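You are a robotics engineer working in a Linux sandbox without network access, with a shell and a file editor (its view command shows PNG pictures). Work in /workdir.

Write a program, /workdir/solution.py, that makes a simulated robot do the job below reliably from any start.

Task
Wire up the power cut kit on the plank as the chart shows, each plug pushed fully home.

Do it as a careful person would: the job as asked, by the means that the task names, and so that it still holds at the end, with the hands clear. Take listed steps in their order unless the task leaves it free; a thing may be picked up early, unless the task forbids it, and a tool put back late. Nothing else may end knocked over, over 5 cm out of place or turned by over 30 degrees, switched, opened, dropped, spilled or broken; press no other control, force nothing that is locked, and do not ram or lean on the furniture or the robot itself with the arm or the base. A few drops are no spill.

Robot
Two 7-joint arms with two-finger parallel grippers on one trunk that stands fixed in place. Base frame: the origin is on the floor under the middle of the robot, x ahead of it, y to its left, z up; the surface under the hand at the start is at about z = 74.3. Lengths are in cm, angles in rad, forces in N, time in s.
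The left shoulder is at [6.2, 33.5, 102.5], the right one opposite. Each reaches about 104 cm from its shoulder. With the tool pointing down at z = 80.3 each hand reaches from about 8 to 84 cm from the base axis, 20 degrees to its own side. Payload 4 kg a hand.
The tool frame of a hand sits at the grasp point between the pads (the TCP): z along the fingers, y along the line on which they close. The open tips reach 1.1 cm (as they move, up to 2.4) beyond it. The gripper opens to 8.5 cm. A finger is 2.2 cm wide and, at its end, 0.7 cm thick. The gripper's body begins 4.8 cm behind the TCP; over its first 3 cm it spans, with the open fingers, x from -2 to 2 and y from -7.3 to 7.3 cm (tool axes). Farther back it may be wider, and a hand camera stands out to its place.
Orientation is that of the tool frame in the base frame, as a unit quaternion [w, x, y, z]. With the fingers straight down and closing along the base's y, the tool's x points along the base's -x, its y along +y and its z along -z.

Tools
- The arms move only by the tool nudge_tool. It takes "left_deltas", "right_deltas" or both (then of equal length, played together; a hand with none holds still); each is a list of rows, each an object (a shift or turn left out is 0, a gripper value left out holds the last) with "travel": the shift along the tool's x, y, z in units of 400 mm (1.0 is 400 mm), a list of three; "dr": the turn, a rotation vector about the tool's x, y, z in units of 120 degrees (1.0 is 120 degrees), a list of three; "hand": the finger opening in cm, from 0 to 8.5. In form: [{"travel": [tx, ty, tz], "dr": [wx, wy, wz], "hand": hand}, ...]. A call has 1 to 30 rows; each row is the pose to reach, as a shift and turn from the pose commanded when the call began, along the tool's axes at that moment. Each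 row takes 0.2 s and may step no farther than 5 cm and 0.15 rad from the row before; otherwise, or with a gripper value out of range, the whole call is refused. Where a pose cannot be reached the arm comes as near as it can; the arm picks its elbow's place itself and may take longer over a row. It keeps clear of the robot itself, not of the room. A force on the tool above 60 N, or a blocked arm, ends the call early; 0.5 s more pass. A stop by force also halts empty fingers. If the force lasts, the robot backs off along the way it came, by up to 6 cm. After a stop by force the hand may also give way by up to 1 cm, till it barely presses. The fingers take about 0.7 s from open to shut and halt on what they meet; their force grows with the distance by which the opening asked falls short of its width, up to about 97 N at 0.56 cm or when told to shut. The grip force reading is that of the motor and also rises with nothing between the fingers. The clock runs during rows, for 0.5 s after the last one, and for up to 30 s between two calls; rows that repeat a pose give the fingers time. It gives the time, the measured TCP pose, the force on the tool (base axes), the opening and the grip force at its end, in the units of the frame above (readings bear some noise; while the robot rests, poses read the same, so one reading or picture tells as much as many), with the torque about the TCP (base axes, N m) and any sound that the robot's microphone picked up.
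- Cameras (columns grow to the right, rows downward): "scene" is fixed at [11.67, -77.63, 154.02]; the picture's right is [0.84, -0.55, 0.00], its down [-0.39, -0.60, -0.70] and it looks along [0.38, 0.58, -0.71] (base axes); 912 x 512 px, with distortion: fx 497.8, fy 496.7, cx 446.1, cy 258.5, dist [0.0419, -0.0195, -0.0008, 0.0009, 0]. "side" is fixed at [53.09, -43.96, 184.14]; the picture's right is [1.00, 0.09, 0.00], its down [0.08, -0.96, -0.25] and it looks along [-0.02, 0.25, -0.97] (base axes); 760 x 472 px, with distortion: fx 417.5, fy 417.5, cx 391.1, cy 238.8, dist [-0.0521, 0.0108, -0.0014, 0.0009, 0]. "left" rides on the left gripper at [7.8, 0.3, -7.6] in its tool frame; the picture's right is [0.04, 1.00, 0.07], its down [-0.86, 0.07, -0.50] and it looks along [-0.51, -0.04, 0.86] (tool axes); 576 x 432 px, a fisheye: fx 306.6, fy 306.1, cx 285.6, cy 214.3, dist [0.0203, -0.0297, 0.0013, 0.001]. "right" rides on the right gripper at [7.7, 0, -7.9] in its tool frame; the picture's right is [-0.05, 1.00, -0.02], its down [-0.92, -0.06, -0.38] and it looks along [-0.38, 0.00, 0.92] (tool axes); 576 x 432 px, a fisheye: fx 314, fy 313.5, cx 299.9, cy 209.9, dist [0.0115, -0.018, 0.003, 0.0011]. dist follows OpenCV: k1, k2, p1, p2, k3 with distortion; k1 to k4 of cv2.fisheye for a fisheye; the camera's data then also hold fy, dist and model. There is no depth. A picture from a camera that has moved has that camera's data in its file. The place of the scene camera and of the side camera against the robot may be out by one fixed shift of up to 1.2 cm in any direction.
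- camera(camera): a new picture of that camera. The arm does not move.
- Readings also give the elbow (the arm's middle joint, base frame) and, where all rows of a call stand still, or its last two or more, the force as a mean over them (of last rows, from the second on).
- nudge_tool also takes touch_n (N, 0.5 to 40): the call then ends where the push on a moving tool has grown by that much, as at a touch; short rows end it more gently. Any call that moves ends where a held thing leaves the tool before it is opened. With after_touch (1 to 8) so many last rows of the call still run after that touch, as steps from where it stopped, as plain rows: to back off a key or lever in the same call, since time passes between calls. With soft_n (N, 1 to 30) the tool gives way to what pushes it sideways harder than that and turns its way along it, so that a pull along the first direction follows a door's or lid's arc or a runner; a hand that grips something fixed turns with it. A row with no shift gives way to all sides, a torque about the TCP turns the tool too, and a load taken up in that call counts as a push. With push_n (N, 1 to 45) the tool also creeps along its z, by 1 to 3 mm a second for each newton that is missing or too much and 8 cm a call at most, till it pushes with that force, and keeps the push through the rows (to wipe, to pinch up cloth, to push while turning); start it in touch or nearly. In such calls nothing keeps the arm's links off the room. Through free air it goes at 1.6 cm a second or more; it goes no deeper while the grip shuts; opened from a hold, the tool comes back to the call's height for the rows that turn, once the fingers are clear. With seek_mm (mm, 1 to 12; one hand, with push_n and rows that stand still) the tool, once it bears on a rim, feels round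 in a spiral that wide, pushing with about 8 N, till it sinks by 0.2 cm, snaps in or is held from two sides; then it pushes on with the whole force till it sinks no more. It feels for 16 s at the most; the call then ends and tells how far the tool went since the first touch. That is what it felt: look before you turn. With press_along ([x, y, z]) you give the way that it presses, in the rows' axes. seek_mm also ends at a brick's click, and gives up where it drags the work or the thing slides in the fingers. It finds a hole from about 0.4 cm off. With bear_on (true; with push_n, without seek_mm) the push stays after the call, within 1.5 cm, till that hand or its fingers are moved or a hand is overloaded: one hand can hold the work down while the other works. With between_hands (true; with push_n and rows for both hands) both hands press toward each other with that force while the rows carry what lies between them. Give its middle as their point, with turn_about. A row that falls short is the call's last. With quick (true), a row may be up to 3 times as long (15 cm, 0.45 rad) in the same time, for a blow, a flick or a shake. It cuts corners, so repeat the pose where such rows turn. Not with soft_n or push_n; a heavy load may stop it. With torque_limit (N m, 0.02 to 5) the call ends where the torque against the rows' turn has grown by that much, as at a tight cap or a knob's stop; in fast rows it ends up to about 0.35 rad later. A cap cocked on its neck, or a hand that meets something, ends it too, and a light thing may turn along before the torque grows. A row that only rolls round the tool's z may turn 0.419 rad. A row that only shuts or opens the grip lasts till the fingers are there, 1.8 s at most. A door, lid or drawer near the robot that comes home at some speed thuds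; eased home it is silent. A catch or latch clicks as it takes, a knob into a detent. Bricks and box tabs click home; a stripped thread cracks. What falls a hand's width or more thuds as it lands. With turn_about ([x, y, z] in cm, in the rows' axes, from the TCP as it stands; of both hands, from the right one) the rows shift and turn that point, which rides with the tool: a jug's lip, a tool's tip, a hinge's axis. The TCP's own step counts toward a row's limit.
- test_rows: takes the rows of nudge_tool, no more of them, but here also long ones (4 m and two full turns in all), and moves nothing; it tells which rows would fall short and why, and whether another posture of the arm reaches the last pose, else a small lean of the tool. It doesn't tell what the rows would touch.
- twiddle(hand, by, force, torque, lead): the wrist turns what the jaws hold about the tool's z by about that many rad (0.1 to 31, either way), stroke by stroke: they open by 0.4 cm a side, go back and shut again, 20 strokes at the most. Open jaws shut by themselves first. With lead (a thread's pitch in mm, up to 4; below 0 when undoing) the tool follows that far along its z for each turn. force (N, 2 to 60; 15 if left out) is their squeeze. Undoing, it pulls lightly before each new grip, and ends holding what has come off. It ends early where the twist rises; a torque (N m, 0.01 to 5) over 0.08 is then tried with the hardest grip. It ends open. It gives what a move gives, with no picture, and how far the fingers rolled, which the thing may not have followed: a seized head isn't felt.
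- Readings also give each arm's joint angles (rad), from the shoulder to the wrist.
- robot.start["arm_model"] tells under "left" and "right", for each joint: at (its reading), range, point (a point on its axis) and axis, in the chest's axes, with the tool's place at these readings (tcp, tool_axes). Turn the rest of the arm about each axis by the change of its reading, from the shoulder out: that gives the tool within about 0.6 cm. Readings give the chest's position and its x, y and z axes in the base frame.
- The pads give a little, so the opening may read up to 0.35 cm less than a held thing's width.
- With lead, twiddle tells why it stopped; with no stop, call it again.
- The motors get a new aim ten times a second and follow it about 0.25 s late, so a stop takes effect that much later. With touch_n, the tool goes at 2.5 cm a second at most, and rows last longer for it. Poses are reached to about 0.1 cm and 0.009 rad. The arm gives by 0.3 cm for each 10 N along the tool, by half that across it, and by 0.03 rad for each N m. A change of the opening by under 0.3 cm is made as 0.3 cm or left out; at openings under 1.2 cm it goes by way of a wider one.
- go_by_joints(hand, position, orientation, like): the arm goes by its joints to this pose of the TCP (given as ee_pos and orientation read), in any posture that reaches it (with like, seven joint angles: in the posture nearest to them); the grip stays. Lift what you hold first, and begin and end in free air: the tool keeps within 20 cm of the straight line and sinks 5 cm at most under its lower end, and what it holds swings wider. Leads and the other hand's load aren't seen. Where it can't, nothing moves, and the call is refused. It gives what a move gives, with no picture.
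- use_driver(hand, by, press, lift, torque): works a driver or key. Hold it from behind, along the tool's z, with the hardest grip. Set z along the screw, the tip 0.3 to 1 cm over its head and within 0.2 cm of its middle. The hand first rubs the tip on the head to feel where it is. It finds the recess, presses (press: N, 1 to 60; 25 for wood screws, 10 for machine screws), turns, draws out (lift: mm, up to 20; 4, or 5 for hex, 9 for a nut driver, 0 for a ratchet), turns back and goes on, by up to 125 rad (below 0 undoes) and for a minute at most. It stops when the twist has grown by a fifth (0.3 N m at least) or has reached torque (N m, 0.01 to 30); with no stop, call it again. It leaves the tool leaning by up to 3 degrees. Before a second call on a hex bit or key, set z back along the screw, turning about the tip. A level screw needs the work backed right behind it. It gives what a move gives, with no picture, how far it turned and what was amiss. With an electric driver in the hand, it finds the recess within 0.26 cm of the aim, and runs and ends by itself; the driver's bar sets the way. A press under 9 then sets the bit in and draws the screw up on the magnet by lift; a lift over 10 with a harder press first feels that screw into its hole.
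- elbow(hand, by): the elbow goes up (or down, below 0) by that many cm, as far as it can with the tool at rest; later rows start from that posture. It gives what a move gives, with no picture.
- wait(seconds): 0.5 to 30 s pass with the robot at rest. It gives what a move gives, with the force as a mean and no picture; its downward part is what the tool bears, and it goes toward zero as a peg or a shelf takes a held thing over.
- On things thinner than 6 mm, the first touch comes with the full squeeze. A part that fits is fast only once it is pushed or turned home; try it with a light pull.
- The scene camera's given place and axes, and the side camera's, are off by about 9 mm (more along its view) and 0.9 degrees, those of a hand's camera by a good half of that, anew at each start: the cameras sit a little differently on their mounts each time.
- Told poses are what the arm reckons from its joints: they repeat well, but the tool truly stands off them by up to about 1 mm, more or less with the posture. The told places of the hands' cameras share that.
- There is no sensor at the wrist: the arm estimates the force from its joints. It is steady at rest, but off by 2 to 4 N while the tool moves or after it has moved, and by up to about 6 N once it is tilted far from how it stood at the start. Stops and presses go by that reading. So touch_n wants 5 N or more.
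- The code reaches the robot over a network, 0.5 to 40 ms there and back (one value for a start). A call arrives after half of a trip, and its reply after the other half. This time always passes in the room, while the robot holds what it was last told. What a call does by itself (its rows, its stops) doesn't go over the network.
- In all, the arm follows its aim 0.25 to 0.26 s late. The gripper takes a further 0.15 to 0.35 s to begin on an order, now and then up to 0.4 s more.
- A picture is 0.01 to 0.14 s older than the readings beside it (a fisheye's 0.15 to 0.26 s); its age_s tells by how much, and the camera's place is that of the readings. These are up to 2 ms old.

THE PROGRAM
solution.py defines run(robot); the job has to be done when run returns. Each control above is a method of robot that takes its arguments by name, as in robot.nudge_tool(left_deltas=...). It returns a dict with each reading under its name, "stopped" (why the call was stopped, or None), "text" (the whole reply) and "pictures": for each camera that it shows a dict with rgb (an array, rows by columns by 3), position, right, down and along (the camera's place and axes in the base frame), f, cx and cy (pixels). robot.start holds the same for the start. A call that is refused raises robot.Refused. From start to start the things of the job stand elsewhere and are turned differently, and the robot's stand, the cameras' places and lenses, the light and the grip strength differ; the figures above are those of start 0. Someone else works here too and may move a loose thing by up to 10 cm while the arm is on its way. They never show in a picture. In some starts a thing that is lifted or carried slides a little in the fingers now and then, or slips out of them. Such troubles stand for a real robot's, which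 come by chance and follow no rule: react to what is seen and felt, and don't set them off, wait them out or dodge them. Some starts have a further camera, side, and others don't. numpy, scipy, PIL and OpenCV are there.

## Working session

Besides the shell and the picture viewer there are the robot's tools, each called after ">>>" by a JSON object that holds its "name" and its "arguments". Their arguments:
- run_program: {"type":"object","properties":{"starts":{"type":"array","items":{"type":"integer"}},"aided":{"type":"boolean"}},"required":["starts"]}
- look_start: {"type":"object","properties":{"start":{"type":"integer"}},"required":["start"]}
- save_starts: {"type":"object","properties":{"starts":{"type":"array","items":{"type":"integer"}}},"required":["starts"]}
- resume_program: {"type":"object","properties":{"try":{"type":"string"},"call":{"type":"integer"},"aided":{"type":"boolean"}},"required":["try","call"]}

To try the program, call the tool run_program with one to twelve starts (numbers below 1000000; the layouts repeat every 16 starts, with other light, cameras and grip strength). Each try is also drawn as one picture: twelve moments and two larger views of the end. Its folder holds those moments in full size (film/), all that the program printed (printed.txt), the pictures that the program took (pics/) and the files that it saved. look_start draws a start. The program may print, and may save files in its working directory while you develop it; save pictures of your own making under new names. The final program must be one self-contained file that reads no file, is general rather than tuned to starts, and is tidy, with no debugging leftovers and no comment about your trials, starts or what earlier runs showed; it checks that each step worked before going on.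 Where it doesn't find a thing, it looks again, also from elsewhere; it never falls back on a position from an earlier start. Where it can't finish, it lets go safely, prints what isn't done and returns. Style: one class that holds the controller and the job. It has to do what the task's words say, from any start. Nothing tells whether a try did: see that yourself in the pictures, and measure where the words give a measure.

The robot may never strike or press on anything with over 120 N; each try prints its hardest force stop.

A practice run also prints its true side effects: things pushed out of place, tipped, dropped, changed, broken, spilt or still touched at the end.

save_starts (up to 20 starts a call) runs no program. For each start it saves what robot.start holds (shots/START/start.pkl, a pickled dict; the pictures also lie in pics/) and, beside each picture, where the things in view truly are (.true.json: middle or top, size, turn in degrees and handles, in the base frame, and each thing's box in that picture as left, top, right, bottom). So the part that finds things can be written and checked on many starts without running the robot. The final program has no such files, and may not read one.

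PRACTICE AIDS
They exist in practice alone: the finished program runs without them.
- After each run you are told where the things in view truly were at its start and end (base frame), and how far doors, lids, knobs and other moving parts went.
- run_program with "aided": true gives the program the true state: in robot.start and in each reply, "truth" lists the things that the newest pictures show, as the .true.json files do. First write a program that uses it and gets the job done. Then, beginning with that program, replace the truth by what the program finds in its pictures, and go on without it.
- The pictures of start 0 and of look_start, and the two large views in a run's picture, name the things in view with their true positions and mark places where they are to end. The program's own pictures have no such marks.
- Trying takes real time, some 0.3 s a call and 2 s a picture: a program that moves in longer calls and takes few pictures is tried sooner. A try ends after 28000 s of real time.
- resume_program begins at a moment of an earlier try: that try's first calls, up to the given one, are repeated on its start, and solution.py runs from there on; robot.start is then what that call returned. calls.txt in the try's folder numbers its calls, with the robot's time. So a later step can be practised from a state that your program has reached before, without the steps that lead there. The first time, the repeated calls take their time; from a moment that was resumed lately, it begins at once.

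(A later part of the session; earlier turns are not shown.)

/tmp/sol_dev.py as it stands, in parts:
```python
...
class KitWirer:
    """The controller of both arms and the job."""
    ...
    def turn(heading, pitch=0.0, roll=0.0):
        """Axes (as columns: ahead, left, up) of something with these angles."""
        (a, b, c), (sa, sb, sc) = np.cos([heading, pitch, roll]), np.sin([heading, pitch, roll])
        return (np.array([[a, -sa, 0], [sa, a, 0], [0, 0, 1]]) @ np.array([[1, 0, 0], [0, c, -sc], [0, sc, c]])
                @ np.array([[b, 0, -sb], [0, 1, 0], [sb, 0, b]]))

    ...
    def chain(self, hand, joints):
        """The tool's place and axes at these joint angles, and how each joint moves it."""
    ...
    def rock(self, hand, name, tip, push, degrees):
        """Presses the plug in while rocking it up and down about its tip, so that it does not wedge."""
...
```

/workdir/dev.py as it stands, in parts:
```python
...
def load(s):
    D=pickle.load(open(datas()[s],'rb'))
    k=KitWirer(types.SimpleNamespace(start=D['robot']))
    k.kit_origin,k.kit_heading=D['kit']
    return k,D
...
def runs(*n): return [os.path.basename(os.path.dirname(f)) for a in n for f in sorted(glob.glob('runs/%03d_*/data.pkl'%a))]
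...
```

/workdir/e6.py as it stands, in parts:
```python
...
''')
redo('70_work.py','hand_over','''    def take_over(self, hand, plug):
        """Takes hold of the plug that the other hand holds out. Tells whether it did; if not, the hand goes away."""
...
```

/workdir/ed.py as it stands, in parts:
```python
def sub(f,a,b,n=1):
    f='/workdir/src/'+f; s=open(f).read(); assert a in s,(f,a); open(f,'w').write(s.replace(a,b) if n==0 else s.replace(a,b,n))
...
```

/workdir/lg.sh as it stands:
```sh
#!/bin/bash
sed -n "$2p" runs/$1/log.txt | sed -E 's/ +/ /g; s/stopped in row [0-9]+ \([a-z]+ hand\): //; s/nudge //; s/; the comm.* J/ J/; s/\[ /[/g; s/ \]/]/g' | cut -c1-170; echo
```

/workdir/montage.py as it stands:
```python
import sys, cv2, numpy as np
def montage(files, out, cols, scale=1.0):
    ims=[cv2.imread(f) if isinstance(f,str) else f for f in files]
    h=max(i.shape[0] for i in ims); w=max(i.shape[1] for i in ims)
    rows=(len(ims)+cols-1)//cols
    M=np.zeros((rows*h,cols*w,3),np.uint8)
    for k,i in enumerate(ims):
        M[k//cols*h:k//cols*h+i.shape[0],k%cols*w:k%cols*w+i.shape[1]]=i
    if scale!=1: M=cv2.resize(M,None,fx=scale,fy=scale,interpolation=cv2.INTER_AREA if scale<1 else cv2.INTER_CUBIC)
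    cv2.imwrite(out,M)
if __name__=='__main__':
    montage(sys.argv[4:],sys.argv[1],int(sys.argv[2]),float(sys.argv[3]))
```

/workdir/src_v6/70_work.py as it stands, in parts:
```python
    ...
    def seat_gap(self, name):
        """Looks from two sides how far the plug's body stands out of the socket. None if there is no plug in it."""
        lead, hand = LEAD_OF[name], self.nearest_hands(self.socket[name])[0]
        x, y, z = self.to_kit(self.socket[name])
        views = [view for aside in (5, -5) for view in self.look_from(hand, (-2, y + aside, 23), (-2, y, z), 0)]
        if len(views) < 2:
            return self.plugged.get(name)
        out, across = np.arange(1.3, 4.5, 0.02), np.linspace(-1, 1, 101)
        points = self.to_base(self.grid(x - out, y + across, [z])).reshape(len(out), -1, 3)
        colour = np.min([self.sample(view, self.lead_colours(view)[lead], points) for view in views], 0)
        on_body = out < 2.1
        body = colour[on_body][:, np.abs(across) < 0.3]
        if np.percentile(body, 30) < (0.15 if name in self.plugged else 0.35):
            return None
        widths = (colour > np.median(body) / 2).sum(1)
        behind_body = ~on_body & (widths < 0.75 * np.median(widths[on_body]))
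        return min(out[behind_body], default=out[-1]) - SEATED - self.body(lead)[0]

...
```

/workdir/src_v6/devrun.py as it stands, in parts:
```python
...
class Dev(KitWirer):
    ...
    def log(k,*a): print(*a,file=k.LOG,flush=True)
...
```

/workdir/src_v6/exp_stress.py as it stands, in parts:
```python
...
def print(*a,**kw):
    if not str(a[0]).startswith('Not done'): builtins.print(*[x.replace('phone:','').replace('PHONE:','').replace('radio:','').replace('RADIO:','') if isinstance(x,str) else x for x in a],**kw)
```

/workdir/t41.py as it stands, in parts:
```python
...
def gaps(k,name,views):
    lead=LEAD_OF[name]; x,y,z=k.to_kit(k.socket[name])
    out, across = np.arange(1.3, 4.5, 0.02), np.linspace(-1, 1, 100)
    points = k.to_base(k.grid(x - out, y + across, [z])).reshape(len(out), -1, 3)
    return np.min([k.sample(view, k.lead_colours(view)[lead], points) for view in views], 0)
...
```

```bash
cd /workdir; cat > e8.py <<'E'
from ed import *
sub('70_work.py','np.linspace(-1, 1, 101)','np.linspace(-1, 1, 100)')
sub('70_work.py','''        widths = (colour > np.median(body) / 2).sum(1)
        behind_body = ~on_body & (widths < 0.75 * np.median(widths[on_body]))
''','''        flanks = (colour > np.median(body) / 2).reshape(len(out), 2, -1).sum(2)
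        full = np.median(flanks[on_body], 0)
        behind_body = ~on_body & ((full - flanks).max(1) > 0.15 * full.sum())  # a cable may cover one flank's step
''')
E
python3 e8.py; ./lg.sh 057_start125 343,368;  ./lg.sh 057_start125 438,452; n=$(grep -n "===== 4" runs/057_start164/log.txt | cut -d: -f1); ./lg.sh 057_start164 $((n+10)),$((n+48))
```

```text
 r [-17.13 -9.97 11.62 112.78 11.96 27.82] [2.5 -2.1 1.] 8.52 987.2 J [0.1 1. -0.4 1. 0. 1.6 1.2]
FIT 3 [-24.31 -6.29 0.49 111.44 0. 0.04] true None
 r [-23.83 -7.46 6.68 111.32 30.07 0.29] [0.5 -2.1 1.2] 2.64 990.9 J [-0.2 0.8 -0.7 1.9 -0.1 0.5 1.5]
FIT 4 [-24.26 -6.3 0.49 111.75 -0. 0.06] true None
 r [-23.78 -7.5 4.17 111.72 29.96 -0.06] [2.2 -2.1 2.2] 2.64 994.0 J [-0.1 0.9 -0.7 1.9 -0.1 0.4 1.5]
 r [-23.74 -7.46 2.72 111.72 29.96 -0.06] [1.7 -1.7 1.6] 2.64 995.6 J [-0.1 0.9 -0.6 1.9 -0.1 0.4 1.5]
 r [-23.75 -7.46 2.72 111.72 29.96 -0.06] [1.6 -1.7 1.6] 1.61 996.7 J [-0.1 0.9 -0.6 1.9 -0.1 0.4 1.5]
TAKE -0.0 1.61
 r [-4.87 -0.02 6.56 0.17 33.15 0.05] [0.4 1.3 2.7] 1.61 1011.2 J [1.2 1.1 1. 1.5 -0.8 0.5 -0.3]
 elbow r [-4.86 -0. 6.59 0.17 33.15 0.05] [0.2 0.6 1.9] 1.61 1012.9 J [1.3 1.2 1.3 1.5 -1.2 0.7 -0.1]
 r [-3.78 0.01 6.59 0.17 33.15 0.05] [-1.6 1.3 1.7] 1.61 1015.4 J [1.3 1.2 1.3 1.5 -1.2 0.7 -0.1]
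 r [-3.31 0.09 6.81 0.22 31.62 -0.34] [-18.3 0. 1.1] 1.61 1019.2 18 J [1.2 1.2 1.3 1.4 -1.1 0.8 -0.1]
ROCK 18 [0.24 0.1 0.14]
 r [-3.33 -0.1 6.79 0.32 32.78 0.1] [-1.7 2.5 -0.3] 1.61 1020.0 J [1.2 1.2 1.3 1.5 -1.1 0.7 -0.1]
 r [-3.05 -0.09 6.82 0.33 27.69 -0.37] [0.9 0.7 2.] 1.61 1024.2 27 the arm was blocked J [1.2 1.2 1.2 1.4 -1.1 0.8 -0.1]
ROCK 27 [0.34 -0.09 -0.09]
 r [-3.23 -0.06 6.49 -0.18 32.79 0.01] [1.1 1.4 1.9] 1.61 1024.9 J [1.2 1.2 1.2 1.5 -1.1 0.7 -0.1]
 r [-2.05 0.07 6.6 0.08 31.99 -0.39] [-0.7 0.5 2.1] 0.0 1027.5 36 the force on the tool passed its limit at 60 N (the readin J [1.2 1.2 1.2 1.4 -1.1 0.8 -0.1]
ROCK 36 [1.51 0.06 -0.05]
 r [-2.61 0.07 6.32 0.2 32.21 -0.4] [2.3 -0.3 1.1] 0.0 1028.6 J [1.2 1.2 1.2 1.4 -1.1 0.7 -0.1]
 r [-3.04 0.04 6.2 0.2 32.21 -0.4] [2.5 0.1 1.1] 0.0 1029.8 J [1.2 1.2 1.2 1.5 -1.1 0.7 -0.1]
 r [-3.54 -0.01 6.09 0.2 32.21 -0.4] [2.5 0.2 0.8] 0.0 1030.9 J [1.2 1.2 1.2 1.5 -1.1 0.7 -0.1]
 r [-4.06 -0.02 5.97 0.19 32.35 -0.38] [2.4 -0.1 0.9] 0.0 1032.0 J [1.3 1.2 1.2 1.5 -1.1 0.7 -0.1]
 r [-4.51 -0.03 5.83 0.2 32.21 -0.4] [2.3 -0.6 0.8] 0.0 1033.1 J [1.3 1.2 1.2 1.5 -1.1 0.7 -0.1]
 r [-10.98 -0.11 3.08 0.07 30.18 -0.19] [0.8 0.6 2.6] 0.0 1041.4 J [1.4 1.2 1.2 1.6 -1.2 0.7 -0.1]
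 r [-11. -0.09 3.09 0.21 30.18 -0.11] [0.8 0.7 2.1] 1.61 1042.5 J [1.4 1.2 1.2 1.6 -1.2 0.7 -0.1]

 r [-12.75 -13.04 2.74 39.43 29.99 -0.12] [0.8 -0.6 1.3] 1.61 1238.5 J [0.2 0.7 -0.3 2.1 -0.4 -0.2 0.6]
TAKE 0.02 1.61
 r [-4.95 -0.05 6.61 0. 33.17 -0.13] [2.1 -0.1 1.7] 1.61 1250.9 J [1.2 1. 0.9 1.5 -0.7 0.5 -0.4]
 elbow r [-4.92 -0.06 6.6 0.14 33.16 -0.06] [0.9 0.8 0.1] 1.61 1252.6 J [1.3 1.2 1.3 1.5 -1.2 0.7 -0.1]
 r [-3.8 -0. 6.61 0.14 33.16 -0.06] [0.4 0.4 0.6] 1.61 1255.2 J [1.3 1.2 1.3 1.5 -1.2 0.8 -0.1]
 r [-2.97 0.09 6.85 -0. 31.4 -0.3] [-16.9 0. -0.3] 1.61 1258.9 18 J [1.2 1.2 1.3 1.4 -1.1 0.8 -0.1]
ROCK 18 [0.6 0.09 0.14]
 r [-3.02 0.04 6.79 0.43 32.64 0.05] [0.8 3.8 -1.7] 1.61 1259.6 J [1.2 1.2 1.3 1.5 -1.1 0.8 -0.1]
 r [-2.23 0.04 6.85 0.3 27.48 -0.5] [1.2 -1.2 1.6] 1.61 1263.8 27 the arm was blocked J [1.2 1.2 1.2 1.4 -1.1 0.9 -0.1]
ROCK 27 [1.18 0.04 -0.09]
 r [-2.46 0.07 6.59 -0.19 33.04 0.03] [-0.1 -1. 3.5] 1.61 1264.5 J [1.2 1.2 1.3 1.4 -1.1 0.7 -0.1]
 r [-2.12 0.07 6.71 0.03 27.24 -0.69] [-25.7 0.3 7.9] 1.61 1268.3 27 J [1.2 1.2 1.3 1.3 -1.1 0.9 -0.1]
ROCK 27 [1.28 0.05 -0.25]
 r [-2.21 0.05 6.67 0.4 29.58 -0.34] [-20.8 3.8 -0.1] 1.61 1269.0 J [1.2 1.2 1.2 1.4 -1.1 0.8 -0.1]
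 r [-2.28 0.02 6.63 0.39 31.79 0.23] [-8.5 4.6 -0.7] 1.61 1269.7 J [1.2 1.2 1.2 1.4 -1.1 0.8 -0.1]

 r [-10.76 -17.95 4.92 150.34 16.09 0.13] [0.6 1.7 0.4] 2.64 554.8 J [-0.1 1.1 -0.4 1.1 0.2 1.3 2.3]
 r [-10.74 -17.99 3.41 150.34 16.09 0.13] [-0.2 0.6 1.1] 2.64 556.3 J [-0.1 1.1 -0.4 1.1 0.2 1.2 2.3]
 r [-10.7 -17.97 3.46 150.34 16.09 0.13] [0. 0.7 1.] 1.8 557.6 J [-0.1 1.1 -0.4 1.1 0.2 1.2 2.3]
TAKE -0.0 1.8
 r [-4.96 -0.08 6.62 0.15 32.99 -0.13] [1.2 -0.6 0.3] 1.76 570.7 J [1. 1. 0.7 1.6 -0.8 0.3 0.1]
 elbow r [-5.01 0.02 6.63 0.26 32.99 -0.16] [2.7 -0.9 -0.3] 1.76 572.6 J [1.2 1.1 1.1 1.6 -1.3 0.6 0.4]
 r [-3.88 -0.02 6.63 0.29 32.99 -0.05] [1.8 -0.9 0.7] 1.76 575.1 J [1.2 1.2 1.1 1.6 -1.3 0.6 0.4]
 r [-3.37 0.01 6.9 0.12 31.57 -0.22] [-18. -4.4 2.4] 1.76 578.8 18 J [1.1 1.1 1.1 1.5 -1.3 0.6 0.3]
ROCK 18 [0.24 0.01 0.16]
 r [-3.39 0.01 6.83 0.15 32.63 -0.12] [2.9 3.9 -2.5] 1.76 579.5 J [1.2 1.1 1.1 1.5 -1.3 0.6 0.3]
 r [-3.39 0.04 6.82 -0.25 32.63 -0.24] [-2.1 -0.5 -0.4] 1.76 580.3 J [1.2 1.1 1.1 1.5 -1.3 0.6 0.3]
 r [-3.4 0.04 6.8 -0.36 32.88 -0.21] [2. -1. -0.1] 1.76 581.0 J [1.2 1.1 1.1 1.5 -1.3 0.6 0.3]
 r [-3.26 0.06 7.01 -0.44 29.79 -0.52] [-28.2 -9.1 5.7] 1.76 584.7 27 J [1.1 1.1 1.1 1.5 -1.2 0.7 0.2]
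ROCK 27 [0.28 0.02 0.16]
 r [-3.36 0. 6.9 0.26 31.79 -0.14] [-4.7 1.8 -3.7] 1.76 585.4 J [1.1 1.1 1.1 1.5 -1.2 0.6 0.3]
 r [-3.38 0.02 6.86 -0.03 32.41 -0.31] [-0.2 1.2 -2.5] 1.76 586.1 J [1.1 1.1 1.1 1.5 -1.2 0.6 0.3]
 r [-3.39 0.03 6.85 -0.03 32.63 -0.31] [-1. -0.1 0.5] 1.76 586.9 J [1.1 1.1 1.1 1.5 -1.2 0.6 0.3]
 r [-3.39 0.04 6.83 -0.14 33.1 -0.28] [7.6 1.4 -2.6] 1.76 588.0 J [1.1 1.1 1.1 1.5 -1.2 0.6 0.3]
 r [-4.28 0.15 6.58 -0.11 32.88 -0.17] [4. -0.9 -0.3] 1.76 589.1 J [1.2 1.1 1. 1.6 -1.2 0.5 0.3]
 elbow r [-4.26 0.13 6.55 -0.1 32.77 -0.17] [1. 0.7 0.2] 1.76 591.6 J [1.2 1.3 1.3 1.6 -1.5 0.8 0.4]
 r [-3.78 -0.05 6.67 -0.12 32.99 0.19] [2.4 0. 0.7] 1.76 593.9 J [1.2 1.3 1.3 1.6 -1.5 0.8 0.4]
 r [-3.15 -0.09 7.15 1.65 27.43 -0.18] [1.1 1. 1.] 1.72 607.4 10 it sank and bears again, or is held from two sides; the com J [1.1 1.2 1.3 1.4 -1.3 0.9 0.3]
 r [-3.4 -0. 6.82 -0.07 32.99 -0.06] [-1.2 -1. 1.2] 1.72 608.1 J [1.2 1.2 1.3 1.5 -1.4 0.7 0.4]
 r [-3.29 0.02 6.93 -0.36 31.32 -0.2] [-20.9 -3.6 2.6] 1.72 611.8 18 J [1.2 1.2 1.3 1.5 -1.4 0.8 0.3]
ROCK 18 [0.31 -0.01 0.17]
 r [-3.37 0.01 6.84 0.21 32.66 0.1] [2.2 2.3 -0.7] 1.72 612.5 J [1.2 1.2 1.2 1.5 -1.4 0.7 0.4]
 r [-3.19 0.01 7.1 0.13 28.86 0.29] [-26.9 -5. 6.] 1.68 616.3 27 J [1.1 1.2 1.2 1.5 -1.3 0.8 0.3]
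ROCK 27 [0.32 0.03 0.19]
 r [-3.29 -0.02 6.97 0.49 31. 0.28] [-13.5 4.3 -4.4] 1.68 617.0 J [1.2 1.2 1.2 1.5 -1.4 0.7 0.4]
 r [-3.34 -0.02 6.88 0.43 32.3 0.04] [-3.4 4.5 -1.5] 1.72 617.7 J [1.2 1.2 1.2 1.5 -1.4 0.7 0.4]
 r [-3.35 0.01 6.86 0.15 32.77 -0.12] [-1.1 1.6 1.] 1.72 618.4 J [1.2 1.2 1.2 1.5 -1.4 0.7 0.4]
 r [-3.03 0.01 7.28 0.32 24.72 0.78] [-4.3 -0.9 2.] 1.68 622.6 36 the arm was blocked J [1.1 1.2 1.2 1.4 -1.2 0.9 0.2]
ROCK 36 [0.32 0.06 0.12]
 r [-3.05 0.01 7.26 0.46 25.08 0.86] [2.2 0.4 1.9] 1.68 623.3 J [1.1 1.2 1.2 1.4 -1.2 0.9 0.3]
 r [-3.37 0.1 6.79 -0.22 33.1 -0.14] [5.8 3.1 1.1] 1.68 624.3 J [1.2 1.2 1.2 1.5 -1.4 0.7 0.4]
 r [-2.17 0.08 7.21 0.08 19.7 0.31] [1. 0.3 1.3] 1.68 627.8 44 the arm was blocked J [1. 1.2 1.2 1.2 -1.1 1. 0.1]
ROCK 44 [0.95 0.1 -0.23]
 r [-2.66 0.09 6.65 0.04 32.05 -0.08] [1.6 -1.5 4.1] 1.64 628.7 J [1.2 1.2 1.2 1.5 -1.3 0.7 0.3]
 r [-2.37 0.1 6.94 0. 25.55 0.37] [-1.7 -1.6 0.7] 1.64 631.8 44 the arm was blocked J [1.1 1.2 1.2 1.4 -1.2 0.8 0.2]
```

```bash
cd /workdir; cat > t43.py <<'E'
from dev import *
import re
R=[]
for run in runs(37,46,52,53,57):
    D=pickle.load(open('runs/%s/data.pkl'%run,'rb')); k=KitWirer(types.SimpleNamespace(start=D['start'])); k.__dict__.update(D['state'])
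    L=open('runs/%s/log.txt'%run).read().split('\n')
    for i,l in enumerate(L):
        if l.startswith('====='): name=l[6:22]
        if l.startswith('ROCK'):
            push=int(l.split()[1]); A=[np.array(a.split(),float) for a in re.findall(r'\[([^\]]*)\]',L[i-1])]
            if 'J' not in L[i-2]: continue
            J0=np.array(re.findall(r'\[([^\]]*)\]',L[i-2])[-1].split(),float)
            h='left' if L[i-1].split()[1]=='l' else 'right'
            place,axes,rates=k.chain(h,J0); F=k.turn(k.kit_heading)@[1.,0,0]; r=k.turn(k.kit_heading)@[3.5,0,-2]
            tau=(rates[:3].T*30@F+rates[3:].T@np.cross(r,F))/100
            R.append((push,33-A[0][4],'blocked' in L[i-1],*np.abs(tau),*np.abs(J0)))
R=np.array(R); pickle.dump(R,open('/tmp/rock.pkl','wb'))
for push in (18,27,36):
    Q=R[R[:,0]==push]; print(push,len(Q),'sag',np.percentile(Q[:,1],[5,50,90,97,100]),'corr',np.array([np.corrcoef(Q[:,1],Q[:,3+j])[0,1] for j in range(14)]))
Q=R[R[:,0]==27]
for j in (2,3,4,5):
    b=np.percentile(Q[:,3+j],np.linspace(0,100,9)); print('J',j+1,[('%.2f'%b[i+1],'%.1f'%np.median(Q[(Q[:,3+j]>=b[i])&(Q[:,3+j]<=b[i+1]),1])) for i in range(8)])
print(Q[np.argsort(-Q[:,1])[:14],1:])
E
timeout 570 python3 t43.py
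```

```text
18 447 sag [1.25 1.68 2.04 2.23 2.46] corr [ 0.13 -0.07  0.08 -0.12 -0.09  0.15 -0.1   0.07  0.13  0.1  -0.08 -0.04  0.03 -0.12]
27 540 sag [1.79 2.3  4.17 4.99 6.65] corr [ 0.63 -0.62  0.58 -0.79 -0.65  0.66 -0.09  0.54  0.65  0.47 -0.62 -0.55  0.06 -0.71]
36 44 sag [ 2.18  3.49 10.76 13.11 13.47] corr [ 0.56 -0.63  0.52 -0.77 -0.67  0.79 -0.18  0.67  0.78  0.58 -0.6  -0.2   0.29 -0.81]
J 3 [('0.06', '2.3'), ('0.11', '2.2'), ('0.16', '2.2'), ('0.21', '2.2'), ('0.25', '2.1'), ('0.30', '2.4'), ('0.34', '3.2'), ('0.41', '4.0')]
J 4 [('0.22', '4.2'), ('0.33', '3.4'), ('0.40', '2.4'), ('0.44', '2.2'), ('0.46', '2.2'), ('0.48', '2.3'), ('0.50', '2.1'), ('0.55', '2.1')]
J 5 [('0.04', '4.4'), ('0.07', '3.2'), ('0.10', '2.3'), ('0.12', '2.3'), ('0.15', '2.1'), ('0.18', '2.1'), ('0.20', '2.2'), ('0.26', '2.2')]
J 6 [('0.02', '2.1'), ('0.04', '2.3'), ('0.07', '2.1'), ('0.12', '2.2'), ('0.18', '2.1'), ('0.24', '2.4'), ('0.27', '3.3'), ('0.29', '4.2')]
[[6.65 1.   0.32 0.11 0.35 0.26 0.03 0.29 0.   1.1  1.1  1.   1.5  1.1  0.6  0.1 ]
 [6.1  1.   0.29 0.13 0.29 0.19 0.02 0.29 0.   1.2  1.3  1.2  1.2  1.1  0.8  0.  ]
 [5.96 1.   0.29 0.16 0.3  0.2  0.03 0.28 0.   1.2  1.3  1.1  1.2  1.2  0.7  0.1 ]
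 [5.79 1.   0.33 0.07 0.37 0.25 0.01 0.28 0.   1.1  1.1  1.   1.6  0.9  0.5  0.1 ]
 [5.77 1.   0.45 0.03 0.37 0.11 0.04 0.26 0.   1.2  1.1  1.1  1.4  0.9  0.6  0.2 ]
 [5.76 0.   0.42 0.03 0.31 0.1  0.02 0.26 0.   1.2  1.2  1.3  1.4  1.1  0.7  0.1 ]
 [5.52 1.   0.37 0.04 0.33 0.16 0.   0.28 0.   1.2  1.2  1.3  1.5  1.1  0.8  0.1 ]
 [5.52 0.   0.37 0.04 0.36 0.19 0.01 0.27 0.   1.2  1.1  1.1  1.6  1.   0.5  0.1 ]
 [5.46 1.   0.37 0.07 0.33 0.16 0.   0.28 0.   1.3  1.2  1.2  1.4  1.1  0.7  0.  ]
 [5.37 0.   0.41 0.1  0.33 0.14 0.05 0.26 0.   1.2  1.2  1.   1.1  0.8  0.7  0.3 ]
 [5.31 1.   0.37 0.04 0.31 0.15 0.   0.27 0.   1.2  1.2  1.3  1.5  1.1  0.7  0.1 ]
 [5.24 0.   0.4  0.09 0.34 0.18 0.05 0.26 0.   1.1  1.1  0.9  1.2  0.7  0.6  0.3 ]
 [5.24 0.   0.4  0.1  0.34 0.11 0.02 0.28 0.   1.2  1.3  1.2  1.2  1.1  0.8  0.1 ]
 [5.19 0.   0.34 0.08 0.32 0.18 0.02 0.27 0.   1.3  1.2  1.2  1.4  1.2  0.7  0.1 ]]
```

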